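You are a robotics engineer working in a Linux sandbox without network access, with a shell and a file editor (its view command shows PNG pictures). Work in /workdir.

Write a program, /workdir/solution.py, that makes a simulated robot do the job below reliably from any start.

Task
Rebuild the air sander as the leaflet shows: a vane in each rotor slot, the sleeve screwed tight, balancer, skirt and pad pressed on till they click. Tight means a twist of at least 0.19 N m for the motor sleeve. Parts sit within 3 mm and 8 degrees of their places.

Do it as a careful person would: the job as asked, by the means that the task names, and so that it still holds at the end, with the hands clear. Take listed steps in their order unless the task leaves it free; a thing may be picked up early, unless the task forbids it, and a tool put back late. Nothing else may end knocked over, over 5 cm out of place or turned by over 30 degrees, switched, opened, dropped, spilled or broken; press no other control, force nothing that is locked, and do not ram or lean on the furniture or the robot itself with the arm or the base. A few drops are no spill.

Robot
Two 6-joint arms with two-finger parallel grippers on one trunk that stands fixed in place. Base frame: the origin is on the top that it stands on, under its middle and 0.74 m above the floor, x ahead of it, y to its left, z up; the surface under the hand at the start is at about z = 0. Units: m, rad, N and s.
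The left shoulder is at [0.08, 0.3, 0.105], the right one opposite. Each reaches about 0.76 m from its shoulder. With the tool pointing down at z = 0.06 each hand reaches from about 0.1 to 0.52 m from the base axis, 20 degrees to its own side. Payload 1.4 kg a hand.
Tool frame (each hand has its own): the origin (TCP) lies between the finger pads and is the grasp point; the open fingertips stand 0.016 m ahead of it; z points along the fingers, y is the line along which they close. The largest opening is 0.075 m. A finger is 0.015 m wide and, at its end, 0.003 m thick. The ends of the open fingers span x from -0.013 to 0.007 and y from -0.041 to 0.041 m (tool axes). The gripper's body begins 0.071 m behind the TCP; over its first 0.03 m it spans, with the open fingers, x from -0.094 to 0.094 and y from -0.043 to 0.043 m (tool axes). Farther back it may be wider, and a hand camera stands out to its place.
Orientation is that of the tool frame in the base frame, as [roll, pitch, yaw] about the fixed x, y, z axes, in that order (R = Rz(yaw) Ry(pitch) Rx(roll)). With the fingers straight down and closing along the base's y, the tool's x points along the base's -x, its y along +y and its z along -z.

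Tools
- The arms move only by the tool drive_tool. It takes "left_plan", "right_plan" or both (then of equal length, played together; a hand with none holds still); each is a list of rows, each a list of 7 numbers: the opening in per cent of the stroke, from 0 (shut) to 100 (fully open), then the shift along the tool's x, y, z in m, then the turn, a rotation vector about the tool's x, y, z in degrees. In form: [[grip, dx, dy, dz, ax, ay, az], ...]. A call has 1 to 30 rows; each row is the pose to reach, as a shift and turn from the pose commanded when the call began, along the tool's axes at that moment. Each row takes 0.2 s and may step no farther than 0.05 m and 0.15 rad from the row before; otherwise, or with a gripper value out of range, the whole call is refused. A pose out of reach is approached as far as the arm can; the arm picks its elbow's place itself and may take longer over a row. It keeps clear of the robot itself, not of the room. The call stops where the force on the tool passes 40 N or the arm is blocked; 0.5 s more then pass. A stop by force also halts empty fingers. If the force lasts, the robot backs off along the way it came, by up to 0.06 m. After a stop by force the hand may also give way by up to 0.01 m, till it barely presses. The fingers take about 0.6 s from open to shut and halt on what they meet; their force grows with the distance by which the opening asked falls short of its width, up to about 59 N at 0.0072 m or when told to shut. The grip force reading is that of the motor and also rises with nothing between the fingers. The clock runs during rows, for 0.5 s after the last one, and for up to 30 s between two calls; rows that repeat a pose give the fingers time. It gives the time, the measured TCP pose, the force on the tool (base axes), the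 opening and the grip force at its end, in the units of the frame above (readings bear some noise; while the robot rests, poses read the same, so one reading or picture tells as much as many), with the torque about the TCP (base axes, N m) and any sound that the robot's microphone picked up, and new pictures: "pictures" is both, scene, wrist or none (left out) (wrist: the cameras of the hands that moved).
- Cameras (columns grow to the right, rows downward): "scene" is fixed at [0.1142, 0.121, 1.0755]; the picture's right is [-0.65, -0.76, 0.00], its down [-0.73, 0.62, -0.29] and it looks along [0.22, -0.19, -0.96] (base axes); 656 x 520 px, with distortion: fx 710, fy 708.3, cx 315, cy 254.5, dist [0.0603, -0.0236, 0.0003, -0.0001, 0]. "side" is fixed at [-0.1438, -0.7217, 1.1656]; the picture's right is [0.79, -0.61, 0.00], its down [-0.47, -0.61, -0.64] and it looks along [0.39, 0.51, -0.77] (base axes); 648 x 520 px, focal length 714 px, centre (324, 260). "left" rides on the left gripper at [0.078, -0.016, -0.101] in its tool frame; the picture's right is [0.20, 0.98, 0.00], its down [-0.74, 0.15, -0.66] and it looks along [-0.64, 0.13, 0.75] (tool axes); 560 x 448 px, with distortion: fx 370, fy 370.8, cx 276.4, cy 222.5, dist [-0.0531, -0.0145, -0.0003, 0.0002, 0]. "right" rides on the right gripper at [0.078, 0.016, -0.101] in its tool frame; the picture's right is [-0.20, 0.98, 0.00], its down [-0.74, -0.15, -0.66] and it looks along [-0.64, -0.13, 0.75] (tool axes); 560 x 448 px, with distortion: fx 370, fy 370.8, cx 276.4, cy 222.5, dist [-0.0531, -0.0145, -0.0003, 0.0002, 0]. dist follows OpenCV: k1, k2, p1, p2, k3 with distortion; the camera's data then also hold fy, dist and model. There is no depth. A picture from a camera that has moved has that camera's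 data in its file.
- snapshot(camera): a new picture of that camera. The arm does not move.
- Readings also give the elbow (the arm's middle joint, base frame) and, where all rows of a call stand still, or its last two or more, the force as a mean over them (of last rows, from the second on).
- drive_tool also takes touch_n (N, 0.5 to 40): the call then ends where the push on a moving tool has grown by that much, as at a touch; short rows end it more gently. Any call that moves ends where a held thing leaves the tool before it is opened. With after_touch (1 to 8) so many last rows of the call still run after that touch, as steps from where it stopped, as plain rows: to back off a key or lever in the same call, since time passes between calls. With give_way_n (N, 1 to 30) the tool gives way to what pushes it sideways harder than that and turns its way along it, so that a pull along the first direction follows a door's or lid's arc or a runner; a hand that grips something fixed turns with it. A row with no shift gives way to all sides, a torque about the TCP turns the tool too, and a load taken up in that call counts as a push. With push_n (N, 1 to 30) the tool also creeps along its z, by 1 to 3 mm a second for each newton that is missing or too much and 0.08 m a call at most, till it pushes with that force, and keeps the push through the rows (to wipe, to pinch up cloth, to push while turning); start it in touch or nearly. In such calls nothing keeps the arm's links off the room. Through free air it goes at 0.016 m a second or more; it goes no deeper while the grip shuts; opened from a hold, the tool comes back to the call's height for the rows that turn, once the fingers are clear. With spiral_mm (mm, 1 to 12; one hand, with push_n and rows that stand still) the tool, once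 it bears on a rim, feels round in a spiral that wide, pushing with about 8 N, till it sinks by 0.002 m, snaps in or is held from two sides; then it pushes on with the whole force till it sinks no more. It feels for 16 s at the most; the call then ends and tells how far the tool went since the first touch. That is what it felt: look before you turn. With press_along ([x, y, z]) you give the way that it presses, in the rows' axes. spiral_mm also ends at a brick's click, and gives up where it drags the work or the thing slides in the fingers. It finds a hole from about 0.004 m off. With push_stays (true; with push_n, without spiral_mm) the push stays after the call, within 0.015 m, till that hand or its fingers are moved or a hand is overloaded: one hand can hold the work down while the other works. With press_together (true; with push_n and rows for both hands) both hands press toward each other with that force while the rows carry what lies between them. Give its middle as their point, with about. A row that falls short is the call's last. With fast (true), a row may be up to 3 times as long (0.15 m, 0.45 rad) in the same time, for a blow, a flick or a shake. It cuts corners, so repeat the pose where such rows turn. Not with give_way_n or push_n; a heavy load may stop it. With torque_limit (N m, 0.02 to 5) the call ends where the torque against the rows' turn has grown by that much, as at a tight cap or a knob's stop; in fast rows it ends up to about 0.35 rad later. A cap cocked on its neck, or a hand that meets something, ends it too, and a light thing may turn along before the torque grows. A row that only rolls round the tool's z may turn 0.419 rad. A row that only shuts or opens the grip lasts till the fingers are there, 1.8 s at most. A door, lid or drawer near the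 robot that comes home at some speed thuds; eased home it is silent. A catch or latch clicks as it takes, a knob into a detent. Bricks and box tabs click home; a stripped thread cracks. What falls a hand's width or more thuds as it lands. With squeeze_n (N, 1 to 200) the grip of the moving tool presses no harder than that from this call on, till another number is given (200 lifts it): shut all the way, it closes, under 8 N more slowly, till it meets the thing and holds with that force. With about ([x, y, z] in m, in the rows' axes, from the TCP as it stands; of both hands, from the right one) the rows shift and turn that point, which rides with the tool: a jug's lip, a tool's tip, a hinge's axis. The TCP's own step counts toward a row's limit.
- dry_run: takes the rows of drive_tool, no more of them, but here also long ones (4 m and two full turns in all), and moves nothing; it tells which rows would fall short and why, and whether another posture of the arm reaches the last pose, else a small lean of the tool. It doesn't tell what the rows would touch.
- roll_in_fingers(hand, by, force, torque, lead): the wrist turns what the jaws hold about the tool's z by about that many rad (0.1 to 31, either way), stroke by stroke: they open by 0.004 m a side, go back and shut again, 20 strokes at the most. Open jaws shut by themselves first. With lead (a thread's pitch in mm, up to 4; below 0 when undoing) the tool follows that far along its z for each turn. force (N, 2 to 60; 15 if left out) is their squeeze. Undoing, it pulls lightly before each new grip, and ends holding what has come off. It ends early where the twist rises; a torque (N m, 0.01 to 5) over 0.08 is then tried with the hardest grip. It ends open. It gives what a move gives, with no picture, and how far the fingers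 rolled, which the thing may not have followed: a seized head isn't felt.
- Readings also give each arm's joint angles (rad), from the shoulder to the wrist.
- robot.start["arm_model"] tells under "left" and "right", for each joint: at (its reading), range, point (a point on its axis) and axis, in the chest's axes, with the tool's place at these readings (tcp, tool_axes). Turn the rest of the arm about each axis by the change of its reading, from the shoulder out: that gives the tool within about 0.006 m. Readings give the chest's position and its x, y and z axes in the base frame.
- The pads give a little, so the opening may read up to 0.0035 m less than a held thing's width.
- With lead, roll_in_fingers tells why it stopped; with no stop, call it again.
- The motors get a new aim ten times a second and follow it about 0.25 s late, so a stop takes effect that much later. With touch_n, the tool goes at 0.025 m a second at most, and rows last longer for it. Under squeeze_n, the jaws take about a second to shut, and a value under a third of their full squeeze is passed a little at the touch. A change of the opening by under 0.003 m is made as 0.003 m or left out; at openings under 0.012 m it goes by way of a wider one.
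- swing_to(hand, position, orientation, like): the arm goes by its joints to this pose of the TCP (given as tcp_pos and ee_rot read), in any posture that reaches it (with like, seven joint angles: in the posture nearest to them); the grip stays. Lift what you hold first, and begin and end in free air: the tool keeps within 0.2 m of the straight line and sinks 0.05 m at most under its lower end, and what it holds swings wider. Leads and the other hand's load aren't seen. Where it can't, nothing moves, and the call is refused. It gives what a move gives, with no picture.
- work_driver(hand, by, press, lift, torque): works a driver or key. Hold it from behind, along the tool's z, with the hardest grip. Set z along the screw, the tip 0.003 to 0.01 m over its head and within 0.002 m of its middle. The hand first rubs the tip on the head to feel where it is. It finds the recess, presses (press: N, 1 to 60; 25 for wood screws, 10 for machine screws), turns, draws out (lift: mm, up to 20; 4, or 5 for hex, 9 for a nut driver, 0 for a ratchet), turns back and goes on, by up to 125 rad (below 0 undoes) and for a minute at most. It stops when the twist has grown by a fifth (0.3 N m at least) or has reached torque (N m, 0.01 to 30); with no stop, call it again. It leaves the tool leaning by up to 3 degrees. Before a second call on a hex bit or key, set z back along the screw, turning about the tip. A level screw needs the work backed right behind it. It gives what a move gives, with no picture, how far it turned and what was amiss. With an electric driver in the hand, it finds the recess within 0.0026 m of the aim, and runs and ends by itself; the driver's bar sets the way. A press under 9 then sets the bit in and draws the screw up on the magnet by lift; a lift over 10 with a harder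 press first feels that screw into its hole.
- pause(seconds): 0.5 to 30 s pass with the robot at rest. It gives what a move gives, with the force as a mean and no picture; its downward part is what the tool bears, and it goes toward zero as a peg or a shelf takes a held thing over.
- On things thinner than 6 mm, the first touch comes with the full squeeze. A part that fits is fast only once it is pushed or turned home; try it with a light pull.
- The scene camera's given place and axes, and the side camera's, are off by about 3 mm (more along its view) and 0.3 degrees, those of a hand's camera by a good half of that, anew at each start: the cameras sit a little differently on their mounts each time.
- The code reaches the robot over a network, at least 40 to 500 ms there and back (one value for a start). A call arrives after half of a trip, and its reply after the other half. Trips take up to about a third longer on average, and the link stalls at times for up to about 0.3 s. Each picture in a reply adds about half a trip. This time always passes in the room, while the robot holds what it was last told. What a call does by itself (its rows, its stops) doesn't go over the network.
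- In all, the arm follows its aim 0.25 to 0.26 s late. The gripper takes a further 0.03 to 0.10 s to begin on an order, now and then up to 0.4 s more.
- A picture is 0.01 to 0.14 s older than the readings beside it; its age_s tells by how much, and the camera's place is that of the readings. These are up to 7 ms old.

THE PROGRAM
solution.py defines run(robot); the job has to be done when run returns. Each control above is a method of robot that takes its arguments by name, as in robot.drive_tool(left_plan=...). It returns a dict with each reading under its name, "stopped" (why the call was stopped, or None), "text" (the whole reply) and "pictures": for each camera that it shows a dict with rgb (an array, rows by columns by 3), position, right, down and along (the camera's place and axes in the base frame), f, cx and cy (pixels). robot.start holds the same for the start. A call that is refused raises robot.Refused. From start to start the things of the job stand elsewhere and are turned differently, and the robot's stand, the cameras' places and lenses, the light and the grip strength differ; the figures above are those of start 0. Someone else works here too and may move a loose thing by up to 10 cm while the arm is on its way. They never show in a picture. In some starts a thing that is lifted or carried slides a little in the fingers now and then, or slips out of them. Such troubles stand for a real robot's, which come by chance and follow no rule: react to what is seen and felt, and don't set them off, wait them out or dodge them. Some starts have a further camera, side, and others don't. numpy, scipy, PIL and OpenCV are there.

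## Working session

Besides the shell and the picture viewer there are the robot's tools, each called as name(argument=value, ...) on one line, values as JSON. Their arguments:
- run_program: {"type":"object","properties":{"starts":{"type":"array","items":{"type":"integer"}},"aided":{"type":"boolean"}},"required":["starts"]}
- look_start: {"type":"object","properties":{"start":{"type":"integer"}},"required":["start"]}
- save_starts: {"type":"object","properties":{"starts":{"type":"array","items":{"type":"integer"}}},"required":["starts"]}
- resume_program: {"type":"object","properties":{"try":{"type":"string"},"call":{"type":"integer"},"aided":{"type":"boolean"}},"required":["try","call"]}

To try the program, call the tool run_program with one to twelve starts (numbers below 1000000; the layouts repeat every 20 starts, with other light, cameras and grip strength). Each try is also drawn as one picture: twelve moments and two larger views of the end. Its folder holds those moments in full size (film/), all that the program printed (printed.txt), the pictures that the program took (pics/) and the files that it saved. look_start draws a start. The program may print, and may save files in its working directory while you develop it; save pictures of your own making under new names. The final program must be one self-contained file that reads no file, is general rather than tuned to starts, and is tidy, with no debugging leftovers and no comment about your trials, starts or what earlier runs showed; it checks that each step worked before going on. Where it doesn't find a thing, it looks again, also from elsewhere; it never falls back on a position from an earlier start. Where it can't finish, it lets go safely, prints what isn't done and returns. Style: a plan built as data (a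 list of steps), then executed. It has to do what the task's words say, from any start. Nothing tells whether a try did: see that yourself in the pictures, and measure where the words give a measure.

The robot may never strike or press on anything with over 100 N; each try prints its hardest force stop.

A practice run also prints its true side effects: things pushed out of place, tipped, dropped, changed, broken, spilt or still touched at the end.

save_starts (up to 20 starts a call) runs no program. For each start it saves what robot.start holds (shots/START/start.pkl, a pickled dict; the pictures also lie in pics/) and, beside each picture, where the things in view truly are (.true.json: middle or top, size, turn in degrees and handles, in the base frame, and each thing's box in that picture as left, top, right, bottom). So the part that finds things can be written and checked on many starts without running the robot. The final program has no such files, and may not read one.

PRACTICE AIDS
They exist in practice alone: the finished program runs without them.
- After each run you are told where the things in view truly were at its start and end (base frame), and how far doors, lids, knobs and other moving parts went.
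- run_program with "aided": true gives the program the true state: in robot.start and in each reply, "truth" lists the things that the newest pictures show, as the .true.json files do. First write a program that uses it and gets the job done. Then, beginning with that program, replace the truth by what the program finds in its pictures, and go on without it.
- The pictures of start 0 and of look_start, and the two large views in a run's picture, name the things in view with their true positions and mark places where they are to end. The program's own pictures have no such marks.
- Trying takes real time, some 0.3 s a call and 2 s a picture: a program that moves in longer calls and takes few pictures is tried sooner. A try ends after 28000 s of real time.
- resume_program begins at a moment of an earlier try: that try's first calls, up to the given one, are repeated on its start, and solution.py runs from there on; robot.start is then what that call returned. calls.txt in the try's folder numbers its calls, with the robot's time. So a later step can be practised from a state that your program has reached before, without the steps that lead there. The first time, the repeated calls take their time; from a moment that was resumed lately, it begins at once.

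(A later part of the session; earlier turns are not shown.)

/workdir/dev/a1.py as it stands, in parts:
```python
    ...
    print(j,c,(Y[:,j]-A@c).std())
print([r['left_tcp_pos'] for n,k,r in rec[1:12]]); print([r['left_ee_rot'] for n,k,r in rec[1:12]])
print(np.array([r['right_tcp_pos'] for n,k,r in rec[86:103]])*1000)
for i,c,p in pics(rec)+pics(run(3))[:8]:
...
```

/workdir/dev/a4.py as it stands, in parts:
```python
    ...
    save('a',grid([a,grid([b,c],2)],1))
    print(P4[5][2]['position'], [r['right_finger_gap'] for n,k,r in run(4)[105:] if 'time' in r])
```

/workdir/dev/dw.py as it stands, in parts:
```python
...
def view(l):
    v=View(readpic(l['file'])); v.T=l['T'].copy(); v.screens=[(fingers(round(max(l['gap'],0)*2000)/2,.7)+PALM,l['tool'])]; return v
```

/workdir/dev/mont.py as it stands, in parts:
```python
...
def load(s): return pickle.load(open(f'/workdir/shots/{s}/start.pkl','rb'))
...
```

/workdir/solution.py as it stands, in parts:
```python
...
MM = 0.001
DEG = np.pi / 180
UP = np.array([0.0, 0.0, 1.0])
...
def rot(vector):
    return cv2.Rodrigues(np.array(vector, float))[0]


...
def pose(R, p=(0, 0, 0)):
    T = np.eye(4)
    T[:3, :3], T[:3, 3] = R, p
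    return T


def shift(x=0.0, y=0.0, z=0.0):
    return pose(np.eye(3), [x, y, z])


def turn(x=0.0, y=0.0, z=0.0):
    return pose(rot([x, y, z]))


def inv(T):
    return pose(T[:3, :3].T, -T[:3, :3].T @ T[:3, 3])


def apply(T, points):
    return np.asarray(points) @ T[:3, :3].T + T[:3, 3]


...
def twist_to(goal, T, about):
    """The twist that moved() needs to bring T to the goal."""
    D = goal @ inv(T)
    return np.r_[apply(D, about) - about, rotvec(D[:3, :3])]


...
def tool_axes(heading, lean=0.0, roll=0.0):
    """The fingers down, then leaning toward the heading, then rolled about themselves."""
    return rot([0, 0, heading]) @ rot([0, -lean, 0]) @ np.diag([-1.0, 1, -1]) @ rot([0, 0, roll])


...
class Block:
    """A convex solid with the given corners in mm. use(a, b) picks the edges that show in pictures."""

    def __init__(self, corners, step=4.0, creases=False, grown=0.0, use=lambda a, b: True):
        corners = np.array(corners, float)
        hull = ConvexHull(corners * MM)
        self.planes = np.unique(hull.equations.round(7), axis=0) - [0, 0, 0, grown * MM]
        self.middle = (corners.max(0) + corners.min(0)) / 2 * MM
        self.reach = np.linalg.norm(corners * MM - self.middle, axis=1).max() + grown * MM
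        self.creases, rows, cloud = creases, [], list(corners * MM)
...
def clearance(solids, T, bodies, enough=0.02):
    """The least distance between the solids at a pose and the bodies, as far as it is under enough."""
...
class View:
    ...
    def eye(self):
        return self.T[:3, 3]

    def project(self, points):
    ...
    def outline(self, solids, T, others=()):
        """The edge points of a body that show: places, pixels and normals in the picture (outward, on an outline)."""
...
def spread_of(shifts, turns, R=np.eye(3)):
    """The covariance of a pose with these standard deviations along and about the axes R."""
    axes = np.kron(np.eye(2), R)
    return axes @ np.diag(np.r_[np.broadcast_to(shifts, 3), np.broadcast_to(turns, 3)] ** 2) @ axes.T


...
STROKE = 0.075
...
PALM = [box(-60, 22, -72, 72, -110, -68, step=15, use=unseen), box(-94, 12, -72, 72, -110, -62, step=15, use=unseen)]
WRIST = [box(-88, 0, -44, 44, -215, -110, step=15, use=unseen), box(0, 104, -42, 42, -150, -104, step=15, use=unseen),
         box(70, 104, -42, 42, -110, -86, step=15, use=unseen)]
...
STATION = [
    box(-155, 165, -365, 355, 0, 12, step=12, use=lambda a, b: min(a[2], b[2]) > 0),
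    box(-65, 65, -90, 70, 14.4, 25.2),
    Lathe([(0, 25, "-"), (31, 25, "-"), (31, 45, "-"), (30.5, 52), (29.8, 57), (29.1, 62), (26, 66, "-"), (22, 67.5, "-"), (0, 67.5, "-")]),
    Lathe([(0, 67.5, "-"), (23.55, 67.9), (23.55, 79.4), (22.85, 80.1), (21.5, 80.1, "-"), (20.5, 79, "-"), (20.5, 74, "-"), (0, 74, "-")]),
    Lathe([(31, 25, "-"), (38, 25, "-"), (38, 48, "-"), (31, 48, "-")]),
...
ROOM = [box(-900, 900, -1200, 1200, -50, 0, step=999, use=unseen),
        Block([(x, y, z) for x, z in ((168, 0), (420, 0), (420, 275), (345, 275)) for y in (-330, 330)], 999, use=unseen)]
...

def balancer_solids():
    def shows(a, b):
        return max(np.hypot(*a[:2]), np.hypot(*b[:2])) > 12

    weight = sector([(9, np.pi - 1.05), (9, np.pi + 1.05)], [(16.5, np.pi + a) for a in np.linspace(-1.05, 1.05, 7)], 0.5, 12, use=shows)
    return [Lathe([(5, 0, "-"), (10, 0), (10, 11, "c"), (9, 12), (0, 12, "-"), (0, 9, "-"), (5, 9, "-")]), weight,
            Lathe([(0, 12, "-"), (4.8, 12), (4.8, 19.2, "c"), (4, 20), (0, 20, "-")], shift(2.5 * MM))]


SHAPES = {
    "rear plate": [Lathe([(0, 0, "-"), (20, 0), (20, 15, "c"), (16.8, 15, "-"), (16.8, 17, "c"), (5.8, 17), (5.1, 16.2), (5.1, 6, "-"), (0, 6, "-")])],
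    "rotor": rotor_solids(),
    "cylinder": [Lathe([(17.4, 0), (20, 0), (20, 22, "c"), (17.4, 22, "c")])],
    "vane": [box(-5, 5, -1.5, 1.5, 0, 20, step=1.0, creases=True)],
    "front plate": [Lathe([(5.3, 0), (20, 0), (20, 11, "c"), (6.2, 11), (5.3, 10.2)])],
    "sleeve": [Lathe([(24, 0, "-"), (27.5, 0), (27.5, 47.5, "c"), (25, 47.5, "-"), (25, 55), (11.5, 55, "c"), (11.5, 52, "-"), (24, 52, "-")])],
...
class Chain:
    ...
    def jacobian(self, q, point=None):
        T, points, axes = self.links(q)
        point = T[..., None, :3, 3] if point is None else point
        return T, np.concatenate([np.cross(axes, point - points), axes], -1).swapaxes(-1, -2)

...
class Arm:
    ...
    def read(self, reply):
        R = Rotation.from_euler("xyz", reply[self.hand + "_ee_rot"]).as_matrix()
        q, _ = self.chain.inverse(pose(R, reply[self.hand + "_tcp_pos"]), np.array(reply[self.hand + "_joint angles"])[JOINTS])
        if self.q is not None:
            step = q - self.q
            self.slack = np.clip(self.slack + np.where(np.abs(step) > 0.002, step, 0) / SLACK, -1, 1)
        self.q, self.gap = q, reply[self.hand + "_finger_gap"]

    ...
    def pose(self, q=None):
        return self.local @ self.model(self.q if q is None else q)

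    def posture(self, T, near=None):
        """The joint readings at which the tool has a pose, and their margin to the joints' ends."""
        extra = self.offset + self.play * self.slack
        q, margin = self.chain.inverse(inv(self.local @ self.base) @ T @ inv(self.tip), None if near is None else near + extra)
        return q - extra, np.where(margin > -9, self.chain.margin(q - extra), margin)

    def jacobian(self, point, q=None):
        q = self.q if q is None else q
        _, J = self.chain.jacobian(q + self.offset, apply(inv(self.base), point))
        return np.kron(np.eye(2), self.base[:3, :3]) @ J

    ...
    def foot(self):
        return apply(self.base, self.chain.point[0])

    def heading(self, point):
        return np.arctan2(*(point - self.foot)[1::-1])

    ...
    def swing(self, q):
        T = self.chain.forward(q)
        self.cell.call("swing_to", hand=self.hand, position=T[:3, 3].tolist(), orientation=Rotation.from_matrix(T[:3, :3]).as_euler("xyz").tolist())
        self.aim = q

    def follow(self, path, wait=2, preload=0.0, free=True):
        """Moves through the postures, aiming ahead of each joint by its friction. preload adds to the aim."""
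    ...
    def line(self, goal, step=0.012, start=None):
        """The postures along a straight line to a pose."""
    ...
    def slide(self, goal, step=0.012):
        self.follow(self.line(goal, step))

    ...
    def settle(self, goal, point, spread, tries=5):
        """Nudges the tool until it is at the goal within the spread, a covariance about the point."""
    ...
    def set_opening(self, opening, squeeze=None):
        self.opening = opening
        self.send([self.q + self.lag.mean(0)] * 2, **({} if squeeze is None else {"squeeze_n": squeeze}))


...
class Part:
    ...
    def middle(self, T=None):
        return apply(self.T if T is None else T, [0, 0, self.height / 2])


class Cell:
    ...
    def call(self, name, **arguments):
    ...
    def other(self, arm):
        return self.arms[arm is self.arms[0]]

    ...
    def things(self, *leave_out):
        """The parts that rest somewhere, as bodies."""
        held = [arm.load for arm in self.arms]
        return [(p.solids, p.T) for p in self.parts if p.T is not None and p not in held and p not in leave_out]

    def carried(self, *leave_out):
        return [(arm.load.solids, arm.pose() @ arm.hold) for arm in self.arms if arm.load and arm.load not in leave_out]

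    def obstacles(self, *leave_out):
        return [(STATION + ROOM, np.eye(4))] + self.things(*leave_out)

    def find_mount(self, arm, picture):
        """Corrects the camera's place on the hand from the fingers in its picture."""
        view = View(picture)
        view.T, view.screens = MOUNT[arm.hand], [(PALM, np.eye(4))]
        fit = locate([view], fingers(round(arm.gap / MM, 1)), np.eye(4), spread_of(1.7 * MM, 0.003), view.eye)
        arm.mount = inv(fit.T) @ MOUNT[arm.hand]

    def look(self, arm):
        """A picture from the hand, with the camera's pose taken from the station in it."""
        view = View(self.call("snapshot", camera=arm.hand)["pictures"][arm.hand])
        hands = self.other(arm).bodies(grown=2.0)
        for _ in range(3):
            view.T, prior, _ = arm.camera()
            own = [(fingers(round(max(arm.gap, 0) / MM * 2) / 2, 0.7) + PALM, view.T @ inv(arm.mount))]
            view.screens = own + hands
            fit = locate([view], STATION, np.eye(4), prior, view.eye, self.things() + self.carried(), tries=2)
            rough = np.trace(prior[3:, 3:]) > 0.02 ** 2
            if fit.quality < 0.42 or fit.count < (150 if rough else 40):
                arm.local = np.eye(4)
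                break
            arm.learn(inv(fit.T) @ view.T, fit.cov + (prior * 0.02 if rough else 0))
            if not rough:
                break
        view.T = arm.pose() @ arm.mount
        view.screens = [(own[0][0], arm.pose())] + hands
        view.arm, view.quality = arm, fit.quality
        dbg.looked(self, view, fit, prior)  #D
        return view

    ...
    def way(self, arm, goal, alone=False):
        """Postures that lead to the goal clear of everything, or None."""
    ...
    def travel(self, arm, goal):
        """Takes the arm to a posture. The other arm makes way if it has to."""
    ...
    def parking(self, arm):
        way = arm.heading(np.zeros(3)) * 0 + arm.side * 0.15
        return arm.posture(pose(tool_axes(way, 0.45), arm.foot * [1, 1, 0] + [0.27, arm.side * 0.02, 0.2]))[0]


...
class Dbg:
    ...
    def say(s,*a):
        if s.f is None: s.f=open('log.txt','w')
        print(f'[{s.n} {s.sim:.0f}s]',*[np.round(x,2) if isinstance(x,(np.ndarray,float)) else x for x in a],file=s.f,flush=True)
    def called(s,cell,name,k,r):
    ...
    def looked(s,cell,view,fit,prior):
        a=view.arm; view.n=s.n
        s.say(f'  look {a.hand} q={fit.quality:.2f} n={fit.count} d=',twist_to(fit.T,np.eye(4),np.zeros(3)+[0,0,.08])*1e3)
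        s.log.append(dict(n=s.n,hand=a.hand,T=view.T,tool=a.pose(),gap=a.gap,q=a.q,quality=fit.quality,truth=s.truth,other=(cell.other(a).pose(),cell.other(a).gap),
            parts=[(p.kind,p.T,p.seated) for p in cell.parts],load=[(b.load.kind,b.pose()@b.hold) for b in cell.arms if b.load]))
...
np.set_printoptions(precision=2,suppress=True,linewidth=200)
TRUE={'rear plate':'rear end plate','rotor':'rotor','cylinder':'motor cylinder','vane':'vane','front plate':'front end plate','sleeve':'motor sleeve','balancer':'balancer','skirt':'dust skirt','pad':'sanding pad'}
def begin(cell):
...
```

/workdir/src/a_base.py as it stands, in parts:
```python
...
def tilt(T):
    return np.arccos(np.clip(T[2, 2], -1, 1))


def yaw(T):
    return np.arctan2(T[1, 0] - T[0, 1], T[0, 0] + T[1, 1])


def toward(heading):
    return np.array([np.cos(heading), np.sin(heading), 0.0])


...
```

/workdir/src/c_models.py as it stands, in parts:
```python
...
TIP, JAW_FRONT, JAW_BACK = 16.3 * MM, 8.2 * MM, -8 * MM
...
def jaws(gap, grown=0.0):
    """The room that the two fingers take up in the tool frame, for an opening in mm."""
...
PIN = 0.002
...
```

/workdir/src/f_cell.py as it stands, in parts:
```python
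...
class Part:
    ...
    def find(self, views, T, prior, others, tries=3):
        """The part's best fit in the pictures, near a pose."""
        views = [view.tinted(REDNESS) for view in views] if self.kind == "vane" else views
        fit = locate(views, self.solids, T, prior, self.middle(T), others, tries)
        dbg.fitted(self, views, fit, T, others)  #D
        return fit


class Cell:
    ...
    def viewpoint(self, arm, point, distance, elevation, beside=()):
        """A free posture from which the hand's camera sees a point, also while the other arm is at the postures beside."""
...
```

```bash
cd /workdir; cat > src/g_hand.py <<'E'
# ---------------------------------------------------------------- picking and placing

# In mm: a part's width in the jaws, the height of the fingertips over its foot, and how far ahead of its axis they take it.
Grip = namedtuple("Grip", "width floor ahead lean")
GRIPS = {"rear plate": Grip(39.6, 6.8, 0, 22), "rotor": Grip(10, 32, 0, 22), "cylinder": Grip(39.8, 5, 0, 22),
         "vane": Grip(3, 9, -5.6, 33), "front plate": Grip(39.8, 1.8, 0, 22), "sleeve": Grip(55, 26, 0, 30),
         "balancer": Grip(10, 13, 0, 20), "skirt": Grip(57, 2.5, 0, 20), "pad": Grip(50.3, 9, 0, 20)}
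PAD_DEPTH, BACK_OFF = 6.3 * MM, 0.04
SPINS = np.arange(24) * np.pi / 12

Move = namedtuple("Move", "arm grasp goal")


class Lost(Failed):
    """A part is not where it was thought to be."""


def grasp(kind, azimuth, lean):
    """The tool's pose in a part's frame."""
    grip, R = GRIPS[kind], tool_axes(azimuth, lean)
    drop = PAD_DEPTH * np.cos(lean) + JAW_FRONT * abs(np.sin(lean))
    centre = toward(azimuth) * grip.ahead * MM + UP * (grip.floor * MM + drop) + [PIN * (kind == "balancer"), 0, 0]
    return pose(R, centre - R[:, 2] * (TIP - PAD_DEPTH))


def opening(kind, spare):
    return min(GRIPS[kind].width * MM + spare, STROKE)


def strain(arm, poses):
    """How awkward each of a stack of tool poses is for the arm; infinite if it is out of reach."""
    flat = poses.reshape(-1, 4, 4)
    _, first, back = np.unique(flat.reshape(-1, 16).round(4) + 0.0, axis=0, return_index=True, return_inverse=True)
    q, margin = arm.posture(flat[first])
    cost = 0.3 * q[:, 5] ** 2 + (q[:, 4] - np.pi / 2) ** 2 + 5 * np.maximum(0.25 - margin, 0)
    cost += 3 * np.linalg.norm(flat[first, :2, 3] - arm.foot[:2], axis=1)
    return np.where(margin > 0.05, cost, np.inf)[back].reshape(poses.shape[:-2])


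class Handler(Cell):
    """Picks parts up and puts them down."""

    def fits(self, arm, part, T, G, spare, apart):
        """Whether the open hand has room round a part, and on its way there."""
        solids = jaws(round(opening(part.kind, spare) / MM)) + PALM + WRIST
        fixed = [(STATION + ROOM, np.eye(4))] + [(p.solids, p.T) for p in self.parts if p.seated and p is not part]
        loose = self.things(part, *[p for p in self.parts if p.seated])
        poses = [T @ G @ shift(z=-back) for back in (0, BACK_OFF / 2, BACK_OFF)]
        return all(clearance(solids, P, fixed, 0.3 * MM) >= 0.3 * MM and clearance(solids, P, loose, apart) >= apart for P in poses)

    def plan(self, part, T, goals, above, arms=None):
        """The best move of a part from a pose to one of the goals, which it has to reach from so far above; or None."""
        usual = GRIPS[part.kind].lean
        leans = usual + np.array([0, 4] if part.kind == "vane" else [0, 8, 16, -8, -16]) if tilt(T) < 0.7 else np.r_[-70:71:10]
        azimuths = (0, np.pi) if part.kind == "vane" or tilt(T) >= 0.7 else SPINS
        choices = list(itertools.product(azimuths, leans))
        grasps = np.array([grasp(part.kind, azimuth, lean * DEG) for azimuth, lean in choices])
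        moves = []
        for arm in arms or self.arms:
            cost = np.maximum(strain(arm, T @ grasps), strain(arm, T @ grasps @ shift(z=-BACK_OFF)))
            cost += [abs(lean - usual) * 0.03 for _, lean in choices]
            some = np.flatnonzero(np.isfinite(cost))
            if len(some):
                there = np.array(goals)[None] @ grasps[some, None]
                cost = cost[some, None] + strain(arm, there) + strain(arm, shift(z=above) @ there)
                moves += [(cost[i, k], arm, some[i], k) for i, k in np.argwhere(np.isfinite(cost))]
        moves.sort(key=lambda move: move[0])
        for spare, apart in ((0.018, 4 * MM), (0.008, 1 * MM)):
            can_pick = functools.cache(lambda arm, i: self.fits(arm, part, T, grasps[i], spare, apart))
            for _, arm, i, k in moves:
                if can_pick(arm, i) and self.fits(arm, part, goals[k], grasps[i], 0.009, 2 * MM):
                    return Move(arm, grasps[i], goals[k]), spare
        return None, 0

    def refresh(self, part, views, shifts, turns):
        """Corrects a resting part's pose from pictures."""
        others = self.obstacles(part) + self.carried()
        fit = part.find(views, part.T, spread_of(shifts, turns), others)
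        if fit.quality < 0.33 or fit.count < 15:
            raise Lost(f"the {part.kind} is not to be seen where it was")
        part.T = fit.T
        return fit

    def measure(self, arm, views, loose=False):
        """Corrects how the load sits in the jaws."""
        part, tool = arm.load, arm.pose()
        others = self.obstacles() + self.carried(part)
        for wide in ((True,) if loose else (False, True)):
            shifts, turns = ([2.5, 0.7, 2.5], [0.012, 0.07, 0.012]) if wide else ([0.8, 0.5, 0.8], [0.008, 0.015, 0.008])
            fit = part.find(views, tool @ arm.hold, spread_of(np.array(shifts) * MM, turns, tool[:3, :3]), others)
            if fit.quality > (0.33 if wide else 0.45) and fit.count >= 15:
                arm.hold = inv(tool) @ fit.T
                return fit
        raise Lost(f"the {part.kind} is not to be seen in the jaws")

    def pick(self, arm, part, G, spare):
        arm.set_opening(opening(part.kind, spare))
        self.travel(arm, arm.posture(part.T @ G @ shift(z=-BACK_OFF))[0])
        slim = part.kind == "vane"
        self.refresh(part, [self.look(arm)], (1 if slim else 3) * MM, [0.02, 0.02, 0.04])
        arm.slide(shift(z=2 * MM) @ part.T @ G)
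        for _ in range(3):
            self.refresh(part, [self.look(arm)], (0.6 if slim else 1.2) * MM, 0.012)
            goal = part.T @ G
            spread = spread_of(np.array([0.8, 0.8, 0.7]) * MM, 0.025)
            point = apply(goal, [0, 0, TIP])
            off = np.linalg.norm(twist_to(goal, arm.pose(), point)[:3])
            arm.settle(goal, point, spread)
            if off < 4 * MM:
                break
        arm.hold = inv(arm.pose()) @ part.T
        arm.hold[1, 3] = inv(G)[1, 3]
        arm.set_opening(0.0)
        dbg.say("shut", part.kind, arm.gap * 1e3, dbg.last[arm.hand + "_grip_force"])  #D
        arm.load = part
        if not -5 * MM < arm.gap - GRIPS[part.kind].width * MM < 2 * MM:
            raise Lost(f"the jaws did not close on the {part.kind}")
        arm.slide(shift(z=0.02) @ arm.pose())
        self.measure(arm, [self.look(arm)], loose=True)
        dbg.say("hold", twist_to(inv(G), arm.hold, arm.hold[:3, 3]) * 1e3, "gap", arm.gap * 1e3)  #D

    def post_observer(self, arm, goal, above):
        """Puts the other hand where its camera watches the load go to the goal."""
        beside = [arm.posture(shift(z=z) @ goal @ inv(arm.hold))[0] for z in (0, above)]
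        observer = self.other(arm)
        observer.opening = STROKE
        self.travel(observer, self.viewpoint(observer, goal[:3, 3] + UP * above / 2, 0.2, 0.5, beside))

    def both(self, arm):
        return [self.look(arm), self.look(self.other(arm))]

    def align(self, arm, goal, tolerance, spin):
        """Looks and nudges until the foot of the load is at the goal."""
        spread = spread_of([tolerance, tolerance, 1.0 * MM], [0.025, 0.025, spin])
        for _ in range(7):
            self.measure(arm, self.both(arm))
            off = twist_to(goal, arm.pose() @ arm.hold, goal[:3, 3])
            dbg.say("align", off * 1e3)  #D
            if off @ np.linalg.solve(spread, off) < 2.0:
                return
            arm.settle(goal @ inv(arm.hold), goal[:3, 3], spread * 0.6)

    def height(self, arm, goal):
        """How far the load is over the goal, by the motors."""
        return (arm.pose() @ arm.hold)[2, 3] - goal[2, 3]

    def sink(self, arm, depth):
        """Lowers the load by the shoulder alone, which keeps it on its line."""
        step = np.eye(6)[1] * -depth / arm.jacobian((arm.pose() @ arm.hold)[:3, 3])[2, 1]
        arm.follow(np.linspace(arm.q, arm.q + step, int(depth / (3 * MM)) + 2)[1:], free=False)

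    def release(self, arm, spare=0.009):
        part = arm.load
        part.T = arm.pose() @ arm.hold
        arm.weight = 0.0
        arm.set_opening(opening(part.kind, spare))
        arm.load = None
        arm.slide(shift(z=0.008) @ arm.pose() @ shift(z=-0.025))


E
cat > dev/dbg.py <<'E'
import pickle, time, os, base64
STD=('time','left_tcp','left_ee','left_ft','left_torque','left_finger','left_grip','left_joint','left_elbow','right_tcp','right_ee','right_ft','right_torque','right_finger','right_grip','right_joint','right_elbow','chest')
ARMKEYS='aim lag slack base tip local mount offset play cov opening hold weight'.split()
class Dbg:
    def __init__(s): s.n=0; s.truth={}; s.t0=time.time(); s.log=[]; s.fits=[]; s.pic=0; s.sim=0; s.last=None; s.f=None; s.states={}; s.calls=[]
    def say(s,*a):
        if s.f is None: s.f=open('log.txt','w')
        print(f'[{s.n} {s.sim:.0f}s]',*[np.round(x,2) if isinstance(x,(np.ndarray,float)) else x for x in a],file=s.f,flush=True)
    def called(s,cell,name,k,r):
        s.n+=1; s.sim=r.get('time',s.sim)
        if 'time' in r: s.last=r; s.calls.append((s.n,name,k,{a:b for a,b in r.items() if a not in('pictures','truth')}))
        if 'truth' in r and name=='snapshot':
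            s.truth={}
            for t in r['truth']: s.truth.setdefault(t['name'],[]).append(t)
        extra=[l for l in r['text'].split('\n') if not l.startswith(STD)] if name!='snapshot' else []
        if extra or r.get('stopped'): s.say('  !',name,r.get('stopped'),extra)
    def looked(s,cell,a,view,fit,prior):
        view.n=s.n; view.hand=a.hand
        s.say(f'  look {a.hand} q={fit.quality:.2f} n={fit.count} d=',twist_to(fit.T,np.eye(4),np.zeros(3)+[0,0,.08])*1e3)
        s.log.append(dict(n=s.n,hand=a.hand,T=view.T,tool=a.pose(),gap=a.gap,q=a.q,quality=fit.quality,truth=s.truth,other=(cell.other(a).pose(),cell.other(a).gap),
            parts=[(p.kind,p.T,p.seated) for p in cell.parts],load=[(b.load.kind,b.pose()@b.hold) for b in cell.arms if b.load]))
    def fitted(s,part,views,fit,T,others):
        s.say(f'    fit {part.kind} q={fit.quality:.2f} n={fit.count} at',fit.T[:3,3]*1e3,'up',fit.T[:2,2]/DEG,'yaw %.1f'%(yaw(fit.T)/DEG),'d',twist_to(fit.T,T,part.middle(T))*1e3)
        s.fits.append(dict(n=s.n,kind=part.kind,views=[getattr(v,'n',0) for v in views],T=fit.T,T0=T,quality=fit.quality))
        for v in views: s.show(v,[(part.solids,fit.T)]+list(others),f'{part.kind} {fit.quality:.2f}',part.middle(fit.T),{'vane':.025,'sleeve':.055}.get(part.kind,.042))
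    def show(s,view,things,tag,centre=None,half=.045,size=340):
        centre=things[0][1][:3,3] if centre is None else centre
        u=view.project(centre); r=int(np.clip(half*view.f[0]/np.linalg.norm(centre-view.eye),20,220)); h,w=view.rgb.shape[:2]
        x0=int(np.clip(u[0]-r,0,w-2*r)); y0=int(np.clip(u[1]-r,0,h-2*r)); f=size/(2*r)
        im=cv2.resize(view.rgb[y0:y0+2*r,x0:x0+2*r],(size,size),interpolation=cv2.INTER_CUBIC)
        for i,(so,T) in enumerate(things):
            if i and np.linalg.norm(T[:2,3]-centre[:2])>.06: continue
            p,uv,n=view.outline(so,T,[t for j,t in enumerate(things) if j!=i])
            for u in uv:
                c=((u-[x0,y0]+.5)*f-.5)*16
                cv2.circle(im,(int(c[0]),int(c[1])),12 if i==0 else 9,[(0,255,0),(255,0,255),(0,255,255)][min(i,2)],-1,cv2.LINE_AA,4)
        im=im[::-1,::-1,::-1].copy(); cv2.putText(im,f'{getattr(view,"n",0)} {getattr(view,"hand","s")[0]} {tag}',(3,14),0,.5,(255,255,255),1,cv2.LINE_AA)
        s.pic+=1; cv2.imwrite(f'o_{s.n:04d}_{s.pic:04d}.jpg',im,[1,90])
    def mark(s,cell,tag):
        s.states[s.n]=dict(tag=tag,n=s.n,arms=[dict({k:copy.deepcopy(getattr(a,k)) for k in ARMKEYS},load=cell.parts.index(a.load) if a.load else None) for a in cell.arms],
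            parts=[{k:copy.deepcopy(v) for k,v in vars(p).items() if k not in('solids','height')} for p in cell.parts],S=getattr(s,'S',None))
        s.say('=== mark',s.n,tag,'real %.0f'%(time.time()-s.t0)); s.dump()
    def restore(s,cell,st):
        s.n=st['n']; s.S=st['S']; s.last=cell.robot.start
        for a,d in zip(cell.arms,st['arms']):
            for k,v in d.items(): setattr(a,k,v)
            a.load=None if d['load'] is None else cell.parts[d['load']]
        for p,d in zip(cell.parts,st['parts']): vars(p).update(d)
    def dump(s):
        pickle.dump(s.log,open('log.pkl','wb')); pickle.dump(dict(states=s.states,fits=s.fits,calls=s.calls),open('more.pkl','wb'))
dbg=Dbg()
np.set_printoptions(precision=2,suppress=True,linewidth=200)
TRUE={'rear plate':'rear end plate','rotor':'rotor','cylinder':'motor cylinder','vane':'vane','front plate':'front end plate','sleeve':'motor sleeve','balancer':'balancer','skirt':'dust skirt','pad':'sanding pad'}
E
cat > dev/mk <<'E'
#!/bin/bash
# mk script.py [run start call]
cd /workdir; cat src/[a-z]_*.py dev/dbg.py > solution.py
if [ -n "$2" ]; then python3 - "$@" >> solution.py <<'F'
import sys,pickle,base64,glob
_,_,r,s,c=sys.argv; d=glob.glob(f'/workdir/runs/{int(r):03d}_start{s}*')[0]
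st=pickle.load(open(d+'/more.pkl','rb'))['states'][int(c)]
st['model']={k:v for k,v in pickle.load(open(f'/workdir/shots/{int(s)%20}/start.pkl','rb')).items() if k in('arm_model',)} if False else None
print('RESUME=pickle.loads(base64.b64decode(%r))'%base64.b64encode(pickle.dumps(st)))
F
else echo "RESUME=None" >> solution.py; fi
cat dev/$1 >> solution.py; python3 -m py_compile solution.py
E
cat > dev/xlib.py <<'E'
def begin(cell):
    R=cell.robot; tr={}
    for t in R.start['truth']: tr.setdefault(t['name'],[]).append(t)
    c=tr['sander work board'][0]['centre']; S=shift(c[0]-.005,c[1]+.005); dbg.S=S
    for arm in cell.arms:
        arm.base=inv(S); cell.find_mount(arm,R.start['pictures'][arm.hand])
        arm.swing(cell.parking(arm))
    for arm in cell.arms:
        h=arm.heading(np.zeros(3))
        for dh,lean,back,z in ((0,20,.05,.17),(.6,15,.03,.15),(-.6,30,.06,.14)):
            a=h+dh*arm.side; q,m=arm.posture(pose(tool_axes(a,lean*DEG),[-back*np.cos(a),-back*np.sin(a),z]))
            if m>0: cell.travel(arm,q); cell.look(arm)
            for k,v in dbg.truth.items(): tr[k]=v if len(v)>=len(tr.get(k,[])) else tr[k]
        cell.travel(arm,cell.parking(arm))
    cell.call('snapshot',camera='scene')
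    for k,v in dbg.truth.items(): tr[k]=v if len(v)>=len(tr.get(k,[])) else tr[k]
    for p in cell.parts:
        if tr.get(TRUE[p.kind]):
            t=tr[TRUE[p.kind]].pop(); p.T=inv(S)@pose(rot([0,0,t['yaw']*DEG]),t['centre'])@shift(z=-p.height/2)
E
cat > dev/x7.py <<'E'
exec(open('/workdir/dev/xlib.py').read()) if False else None
SEAT={'rear plate':(None,74,6.1,6.1),'rotor':('rear plate',7,10,10),'cylinder':('rear plate',14.7,2.3,48.3)}
def run(robot):
    cell=Handler(robot)
    try: go(cell)
    finally: dbg.dump(); print('real',time.time()-dbg.t0)
def go(cell):
    if RESUME: dbg.restore(cell,RESUME)
    else: begin(cell)
    for kind,(base,z,entry,clear) in SEAT.items():
        part=cell.part(kind)
        if part.seated: continue
        dbg.mark(cell,kind)
        seat=shift(*(cell.part(base).T[:3,3] if base else np.zeros(3))+UP*z*MM)
        above=(clear+10)*MM
        move,spare=cell.plan(part,part.T,[seat@turn(z=a) for a in SPINS],above); arm,G,goal=move
        dbg.say('plan',arm.hand,'lean',np.arccos(-G[2,2])/DEG,arm.posture(part.T@G),arm.posture(goal@G))
        cell.pick(arm,part,G,spare)
        dbg.say('lag',(arm.aim-arm.q)*1e3,arm.lag*1e3,dbg.last[arm.hand+'_ft_force'])
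        cell.post_observer(arm,goal,above)
        cell.travel(arm,arm.posture(shift(z=above)@goal@inv(arm.hold))[0])
        dbg.mark(cell,kind+' above')
        cell.align(arm,shift(z=above)@goal,1.2*MM,.3)
        hover=shift(z=(entry+2.5)*MM)@goal
        arm.slide(hover@inv(arm.hold),.006)
        cell.align(arm,hover,.35*MM,.3)
        cell.sink(arm,cell.height(arm,goal)+2*MM)
        dbg.say('sunk',twist_to(arm.pose()@arm.hold,goal,goal[:3,3])*1e3,(arm.aim-arm.q)*1e3)
        cell.measure(arm,cell.both(arm))
        cell.release(arm)
        cell.refresh(part,cell.both(arm),[1*MM,1*MM,2*MM],[.02,.02,.05]); part.seated=True
    dbg.mark(cell,'end')
E
sed -i 1d dev/x7.py; sed -i 's#^cat dev/\$1 >>#cat dev/xlib.py dev/$1 >>#; /^st\[.model/d' dev/mk; dev/mk x7.py; python3 -c "import solution"
```

```text
(no output)
```

```bash
cd /workdir; python3 - <<'E'
p='dev/dbg.py'; s=open(p).read()
s=s.replace("S=getattr(s,'S',None))","S=getattr(s,'S',None),start={k:v for k,v in {**cell.robot.start,**(s.last or {})}.items() if k not in('pictures','truth')})")
s+='''class Proxy:
    def __init__(s,robot,start): s._r=robot; s.start=start
    def __getattr__(s,k): return getattr(s._r,k)
def proxied(robot): return Proxy(robot,RESUME['start']) if RESUME else robot
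'''
open(p,'w').write(s)
E
sed -i 's/cell=Handler(robot)/cell=Handler(proxied(robot))/' dev/x7.py; dev/mk x7.py; cat > dev/t.py <<'E'
import sys; sys.path.insert(0,'/workdir')
from solution import *
from mont import *
import json
for s in (0,3,1):
    class R: start=load(s)
    cell=Handler(R); tr={}
    for f in glob.glob(f'/workdir/shots/{s}/pics/*.true.json'):
        d=json.load(open(f)); d=d['things'] if isinstance(d,dict) and 'things' in d else d
        for t in d: tr[t['name']]=t
    c=tr['sander work board']['centre']; S=shift(c[0]-.005,c[1]+.005)
    for a in cell.arms: a.base=inv(S)
    for p in cell.parts:
        t=tr.get(TRUE[p.kind])
        if t and (p.kind!='vane' or p is cell.part('vane')): p.T=inv(S)@pose(rot([0,0,t['yaw']*DEG]),t['centre'])@shift(z=-p.height/2)
    for k,z,ab in (('rear plate',74,16),('rotor',81,20),('cylinder',88.7,58),('sleeve',70,77),('pad',140,18)):
        p=cell.part(k); t=time.time()
        if p.T is None: continue
        m,sp=cell.plan(p,p.T,[shift(z=z*MM)@turn(z=a) for a in SPINS],ab*MM)
        if not m: print(k,None); continue
        a,G,goal=m; print(s,k,a.hand,np.arccos(-G[2,2])/DEG,a.posture(p.T@G),a.posture(goal@G),'%.1fs'%(time.time()-t))
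        t=time.time(); o=cell.other(a); q=cell.viewpoint(o,goal[:3,3]+UP*ab*MM/2,.2,.5,[a.posture(shift(z=z*MM)@goal@G)[0] for z in (0,ab)]); print('   obs',q,(o.pose(q)@o.mount)[:3,3],'%.1fs'%(time.time()-t))
        t=time.time(); w=cell.way(a,a.posture(p.T@G@shift(z=-.04))[0]); print('   way',w is not None,'%.1fs'%(time.time()-t))
E
cd dev; python3 t.py; rm -f log.txt
```

```text
0 rear plate right 21.999999999999996 (array([ 0.6 , -0.26,  2.41,  0.62,  1.48, -0.22]), array(0.65)) (array([ 0.76,  0.34,  1.53,  0.89,  1.56, -0.03]), array(0.65)) 0.1s
   obs [ 0.81 -0.26  1.91  0.83  1.57  0.  ] [-0.18  0.17  0.22] 0.2s
   way True 0.0s
0 rotor right 21.999999999999996 (array([0.44, 0.65, 1.21, 0.89, 1.61, 0.1 ]), array(0.64)) (array([ 0.76,  0.34,  1.4 ,  1.01,  1.56, -0.03]), array(0.52)) 0.1s
   obs [ 0.81 -0.45  2.15  0.63  1.57  0.  ] [-0.19  0.18  0.19] 0.3s
   way True 0.0s
0 cylinder left 21.999999999999996 (array([-0.1 , -0.13,  2.32,  0.57,  1.57,  0.01]), array(0.73)) (array([0.81, 0.43, 1.36, 0.97, 1.58, 0.02]), array(0.57)) 0.1s
   obs [ 0.76 -0.52  2.08  0.77  1.57  0.  ] [-0.2  -0.17  0.21] 0.4s
   way True 0.0s
0 sleeve right 29.99999999999999 (array([ 0.62,  0.68,  1.23,  0.71,  1.51, -0.11]), array(0.82)) (array([ 0.76,  0.21,  1.68,  0.73,  1.56, -0.03]), array(0.8)) 0.1s
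   obs [ 0.81 -0.44  2.08  0.7   1.57  0.  ] [-0.19  0.18  0.2 ] 0.3s
   way True 0.1s
0 pad right 19.999999999999993 (array([-0.16,  0.47,  1.58,  0.74,  1.6 ,  0.08]), array(0.79)) (array([ 0.76,  0.41,  1.16,  1.22,  1.56, -0.03]), array(0.31)) 0.1s
   obs [ 0.81 -0.19  1.58  1.09  1.57  0.  ] [-0.18  0.17  0.28] 0.3s
   way True 0.0s
3 rear plate left 21.999999999999996 (array([ 0.47, -0.36,  2.47,  0.74,  1.33, -0.66]), array(0.59)) (array([0.91, 0.3 , 1.59, 0.87, 1.62, 0.11]), array(0.66)) 0.1s
   obs [ 0.85 -0.94  2.73  0.24  1.57  0.  ] [-0.18 -0.18  0.09] 0.4s
   way True 0.0s
3 rotor right 21.999999999999996 (array([ 0.71,  0.57,  1.34,  0.85,  1.56, -0.03]), array(0.69)) (array([0.86, 0.21, 1.58, 0.98, 1.6 , 0.07]), array(0.56)) 0.1s
   obs [ 0.9  -0.59  2.21  0.7   1.57 -0.  ] [-0.18  0.2   0.19] 0.3s
   way True 0.0s
3 cylinder left 21.999999999999996 (array([ 0.12, -0.02,  2.21,  0.56,  1.55, -0.05]), array(0.84)) (array([0.91, 0.3 , 1.54, 0.92, 1.62, 0.11]), array(0.61)) 0.1s
   obs [ 0.85 -0.92  2.59  0.37  1.57  0.  ] [-0.18 -0.18  0.13] 0.4s
   way True 0.0s
3 sleeve right 29.99999999999999 (array([ 0.3 ,  0.14,  2.  ,  0.49,  1.5 , -0.13]), array(1.05)) (array([0.86, 0.08, 1.82, 0.71, 1.61, 0.07]), array(0.82)) 0.1s
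   obs [ 0.9  -0.64  2.51  0.34  1.57 -0.  ] [-0.17  0.19  0.12] 0.3s
   way True 0.1s
3 pad right 19.999999999999993 (array([ 0.06,  0.06,  2.11,  0.62,  1.56, -0.04]), array(0.91)) (array([0.85, 0.26, 1.36, 1.17, 1.59, 0.06]), array(0.36)) 0.1s
   obs [ 0.9  -0.52  1.95  0.91  1.57 -0.  ] [-0.18  0.2   0.25] 0.3s
   way True 0.0s
1 rear plate left 21.999999999999996 (array([ 0.88, -0.18,  2.34,  0.59,  1.53, -0.11]), array(0.71)) (array([ 0.72,  0.29,  1.6 ,  0.87,  1.55, -0.06]), array(0.67)) 0.2s
   obs [ 0.84 -0.21  1.87  0.82  1.57 -0.  ] [-0.18 -0.17  0.22] 0.3s
   way True 0.0s
1 rotor left 21.999999999999996 (array([ 0.46, -0.04,  2.12,  0.68,  1.59,  0.04]), array(0.86)) (array([ 0.72,  0.29,  1.47,  1.  ,  1.55, -0.06]), array(0.54)) 0.1s
   obs [ 0.84 -0.39  2.12  0.61  1.57 -0.  ] [-0.19 -0.19  0.19] 0.4s
   way True 0.0s
1 cylinder left 21.999999999999996 (array([-0.23,  0.08,  2.11,  0.57,  1.56, -0.03]), array(0.95)) (array([ 0.72,  0.29,  1.55,  0.92,  1.55, -0.06]), array(0.62)) 0.1s
   obs [ 0.84 -0.38  2.    0.71  1.57 -0.  ] [-0.19 -0.19  0.21] 0.3s
   way True 0.0s
1 sleeve left 29.99999999999999 (array([ 0.65,  0.85,  0.92,  0.87,  1.39, -0.33]), array(0.66)) (array([ 0.71,  0.16,  1.74,  0.72,  1.54, -0.06]), array(0.81)) 0.1s
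   obs [ 0.84 -0.39  2.04  0.68  1.57 -0.  ] [-0.19 -0.19  0.2 ] 0.3s
   way True 0.1s
1 pad right 27.999999999999993 (array([0.01, 0.23, 1.95, 0.48, 1.61, 0.07]), array(1.06)) (array([0.85, 0.41, 1.19, 1.05, 1.6 , 0.05]), array(0.48)) 0.1s
   obs [ 0.72 -0.53  1.95  0.91  1.57  0.  ] [-0.21  0.16  0.25] 0.3s
   way True 0.0s
```

run_program(starts=[0,1,3], aided=true)

```text
start 0: the program ran to its end; ended at 221 s after 208 calls; force stops 0; side effects: none; picture: runs/009_start0/film.png
truly, at the start (base frame, m): rear end plate middle [0.256, -0.159, 0.021], turned -102.0 degrees; rotor middle [0.5, -0.097, 0.04], turned 109.0 degrees; motor cylinder middle [0.331, 0.326, 0.023], turned -84.0 degrees; vane middle [0.465, 0.28, 0.022], turned -90.0 degrees; vane middle [0.465, 0.242, 0.022], turned -90.0 degrees; vane middle [0.465, 0.204, 0.022], turned -90.0 degrees; vane middle [0.465, 0.166, 0.022], turned -90.0 degrees; vane middle [0.465, 0.128, 0.022], turned -90.0 degrees; front end plate middle [0.235, -0.007, 0.018], turned -140.0 degrees; motor sleeve middle [0.481, 0.01, 0.039], turned -32.0 degrees; balancer middle [0.368, -0.244, 0.022], turned 132.0 degrees; dust skirt middle [0.376, -0.388, 0.019], turned 117.0 degrees; sanding pad middle [0.484, -0.369, 0.023], turned 1.0 degrees; clamped sander body middle [0.36, -0.027, 0.046], turned -90.0 degrees; sander work board middle [0.365, -0.02, 0.012], turned -90.0 degrees; leaflet middle [0.646, 0.005, 0.133], turned -91.0 degrees
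truly, at the end (base frame, m): rear end plate middle [0.36, -0.015, 0.083], turned -75.0 degrees; rotor middle [0.36, -0.015, 0.109], turned 135.0 degrees; motor cylinder middle [0.36, -0.015, 0.1], turned -131.0 degrees; vane middle [0.465, 0.28, 0.022], turned -90.0 degrees; vane middle [0.465, 0.242, 0.022], turned -90.0 degrees; vane middle [0.465, 0.204, 0.022], turned -90.0 degrees; vane middle [0.465, 0.166, 0.022], turned -90.0 degrees; vane middle [0.465, 0.128, 0.022], turned -90.0 degrees; front end plate middle [0.235, -0.007, 0.018], turned -139.0 degrees; motor sleeve middle [0.481, 0.01, 0.039], turned -32.0 degrees; balancer middle [0.368, -0.244, 0.022], turned 132.0 degrees; dust skirt middle [0.376, -0.388, 0.019], turned 117.0 degrees; sanding pad middle [0.484, -0.369, 0.023], turned 1.0 degrees; clamped sander body middle [0.36, -0.027, 0.046], turned -90.0 degrees; sander work board middle [0.365, -0.02, 0.012], turned -90.0 degrees; leaflet middle [0.646, 0.005, 0.133], turned -91.0 degrees
real 463.6938896179199

start 1: the program ran to its end; ended at 252 s after 233 calls; force stops 0; side effects: none; picture: runs/009_start1/film.png
truly, at the start (base frame, m): rear end plate middle [0.225, 0.096, 0.021], turned -57.0 degrees; rotor middle [0.335, 0.165, 0.04], turned -39.0 degrees; motor cylinder middle [0.381, 0.374, 0.023], turned -139.0 degrees; vane middle [0.465, 0.33, 0.022], turned -90.0 degrees; vane middle [0.465, 0.292, 0.022], turned -90.0 degrees; vane middle [0.465, 0.254, 0.022], turned -90.0 degrees; vane middle [0.465, 0.216, 0.022], turned -90.0 degrees; vane middle [0.465, 0.178, 0.022], turned -90.0 degrees; front end plate middle [0.238, 0.019, 0.018], turned 4.0 degrees; motor sleeve middle [0.488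, -0.05, 0.039], turned -179.0 degrees; balancer middle [0.314, -0.279, 0.022], turned 177.0 degrees; dust skirt middle [0.379, -0.307, 0.021], turned 94.0 degrees; sanding pad middle [0.454, -0.298, 0.023], turned -19.0 degrees; sander work board middle [0.365, 0.03, 0.012], turned -90.0 degrees; clamped sander body middle [0.36, 0.023, 0.046], turned -90.0 degrees; leaflet middle [0.643, 0.022, 0.133], turned -88.0 degrees
truly, at the end (base frame, m): rear end plate middle [0.36, 0.035, 0.083], turned -60.0 degrees; rotor middle [0.36, 0.035, 0.109], turned -62.0 degrees; motor cylinder middle [0.36, 0.035, 0.1], turned 173.0 degrees; vane middle [0.465, 0.33, 0.022], turned -90.0 degrees; vane middle [0.465, 0.292, 0.022], turned -90.0 degrees; vane middle [0.465, 0.254, 0.022], turned -90.0 degrees; vane middle [0.465, 0.216, 0.022], turned -90.0 degrees; vane middle [0.465, 0.178, 0.022], turned -90.0 degrees; front end plate middle [0.238, 0.019, 0.018], turned 4.0 degrees; motor sleeve middle [0.488, -0.05, 0.039], turned -179.0 degrees; balancer middle [0.314, -0.279, 0.022], turned 177.0 degrees; dust skirt middle [0.379, -0.307, 0.021], turned 94.0 degrees; sanding pad middle [0.454, -0.298, 0.023], turned -19.0 degrees; clamped sander body middle [0.36, 0.023, 0.046], turned -90.0 degrees; sander work board middle [0.365, 0.03, 0.012], turned -90.0 degrees; leaflet middle [0.643, 0.022, 0.133], turned -88.0 degrees
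real 515.5155272483826

start 3: the program crashed; ended at 226 s after 217 calls; force stops 0; side effects: none; picture: runs/009_start3/film.png
truly, at the start (base frame, m): rear end plate middle [0.239, 0.19, 0.021], turned 38.0 degrees; rotor middle [0.415, 0.003, 0.04], turned -168.0 degrees; motor cylinder middle [0.359, 0.262, 0.023], turned 65.0 degrees; vane middle [0.415, 0.28, 0.022], turned -90.0 degrees; vane middle [0.415, 0.242, 0.022], turned -90.0 degrees; vane middle [0.415, 0.204, 0.022], turned -90.0 degrees; vane middle [0.415, 0.166, 0.022], turned -90.0 degrees; vane middle [0.415, 0.128, 0.022], turned -90.0 degrees; front end plate middle [0.179, -0.073, 0.018], turned 127.0 degrees; motor sleeve middle [0.422, -0.179, 0.039], turned 146.0 degrees; balancer middle [0.344, -0.436, 0.01], turned -112.0 degrees; dust skirt middle [0.473, -0.285, 0.021], turned 136.0 degrees; sanding pad middle [0.375, -0.28, 0.023], turned 36.0 degrees; clamped sander body middle [0.31, -0.027, 0.046], turned -90.0 degrees; sander work board middle [0.315, -0.02, 0.012], turned -90.0 degrees; leaflet middle [0.587, -0.02, 0.133], turned -90.0 degrees
truly, at the end (base frame, m): rear end plate middle [0.31, -0.015, 0.083], turned -17.0 degrees; rotor middle [0.31, -0.015, 0.109], turned -162.0 degrees; motor cylinder middle [0.282, 0.203, 0.023], turned 60.0 degrees; vane middle [0.415, 0.28, 0.022], turned -90.0 degrees; vane middle [0.415, 0.242, 0.022], turned -90.0 degrees; vane middle [0.415, 0.204, 0.022], turned -90.0 degrees; vane middle [0.415, 0.166, 0.022], turned -90.0 degrees; vane middle [0.415, 0.128, 0.022], turned -90.0 degrees; front end plate middle [0.179, -0.073, 0.018], turned 127.0 degrees; motor sleeve middle [0.422, -0.179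, 0.039], turned 146.0 degrees; balancer middle [0.344, -0.436, 0.01], turned -112.0 degrees; dust skirt middle [0.473, -0.285, 0.021], turned 136.0 degrees; sanding pad middle [0.375, -0.28, 0.023], turned 36.0 degrees; clamped sander body middle [0.31, -0.027, 0.046], turned -90.0 degrees; sander work board middle [0.315, -0.02, 0.012], turned -90.0 degrees; leaflet middle [0.587, -0.02, 0.133], turned -90.0 degrees
real 449.5110926628113
Traceback (most recent call last):
  File "solution.py", line 1181, in run
    try: go(cell)
         ~~^^^^^^
  File "solution.py", line 1194, in go
    cell.pick(arm,part,G,spare)
    ~~~~~~~~~^^^^^^^^^^^^^^^^^^
  File "solution.py", line 1040, in pick
    self.refresh(part, [self.look(arm)], (1 if slim else 3) * MM, [0.02, 0.02, 0.04])
    ~~~~~~~~~~~~^^^^^^^^^^^^^^^^^^^^^^^^^^^^^^^^^^^^^^^^^^^^^^^^^^^^^^^^^^^^^^^^^^^^^
  File "solution.py", line 1020, in refresh
    raise Lost(f"the {part.kind} is not to be seen where it was")
<run_path>.Lost: the cylinder is not to be seen where it was
```

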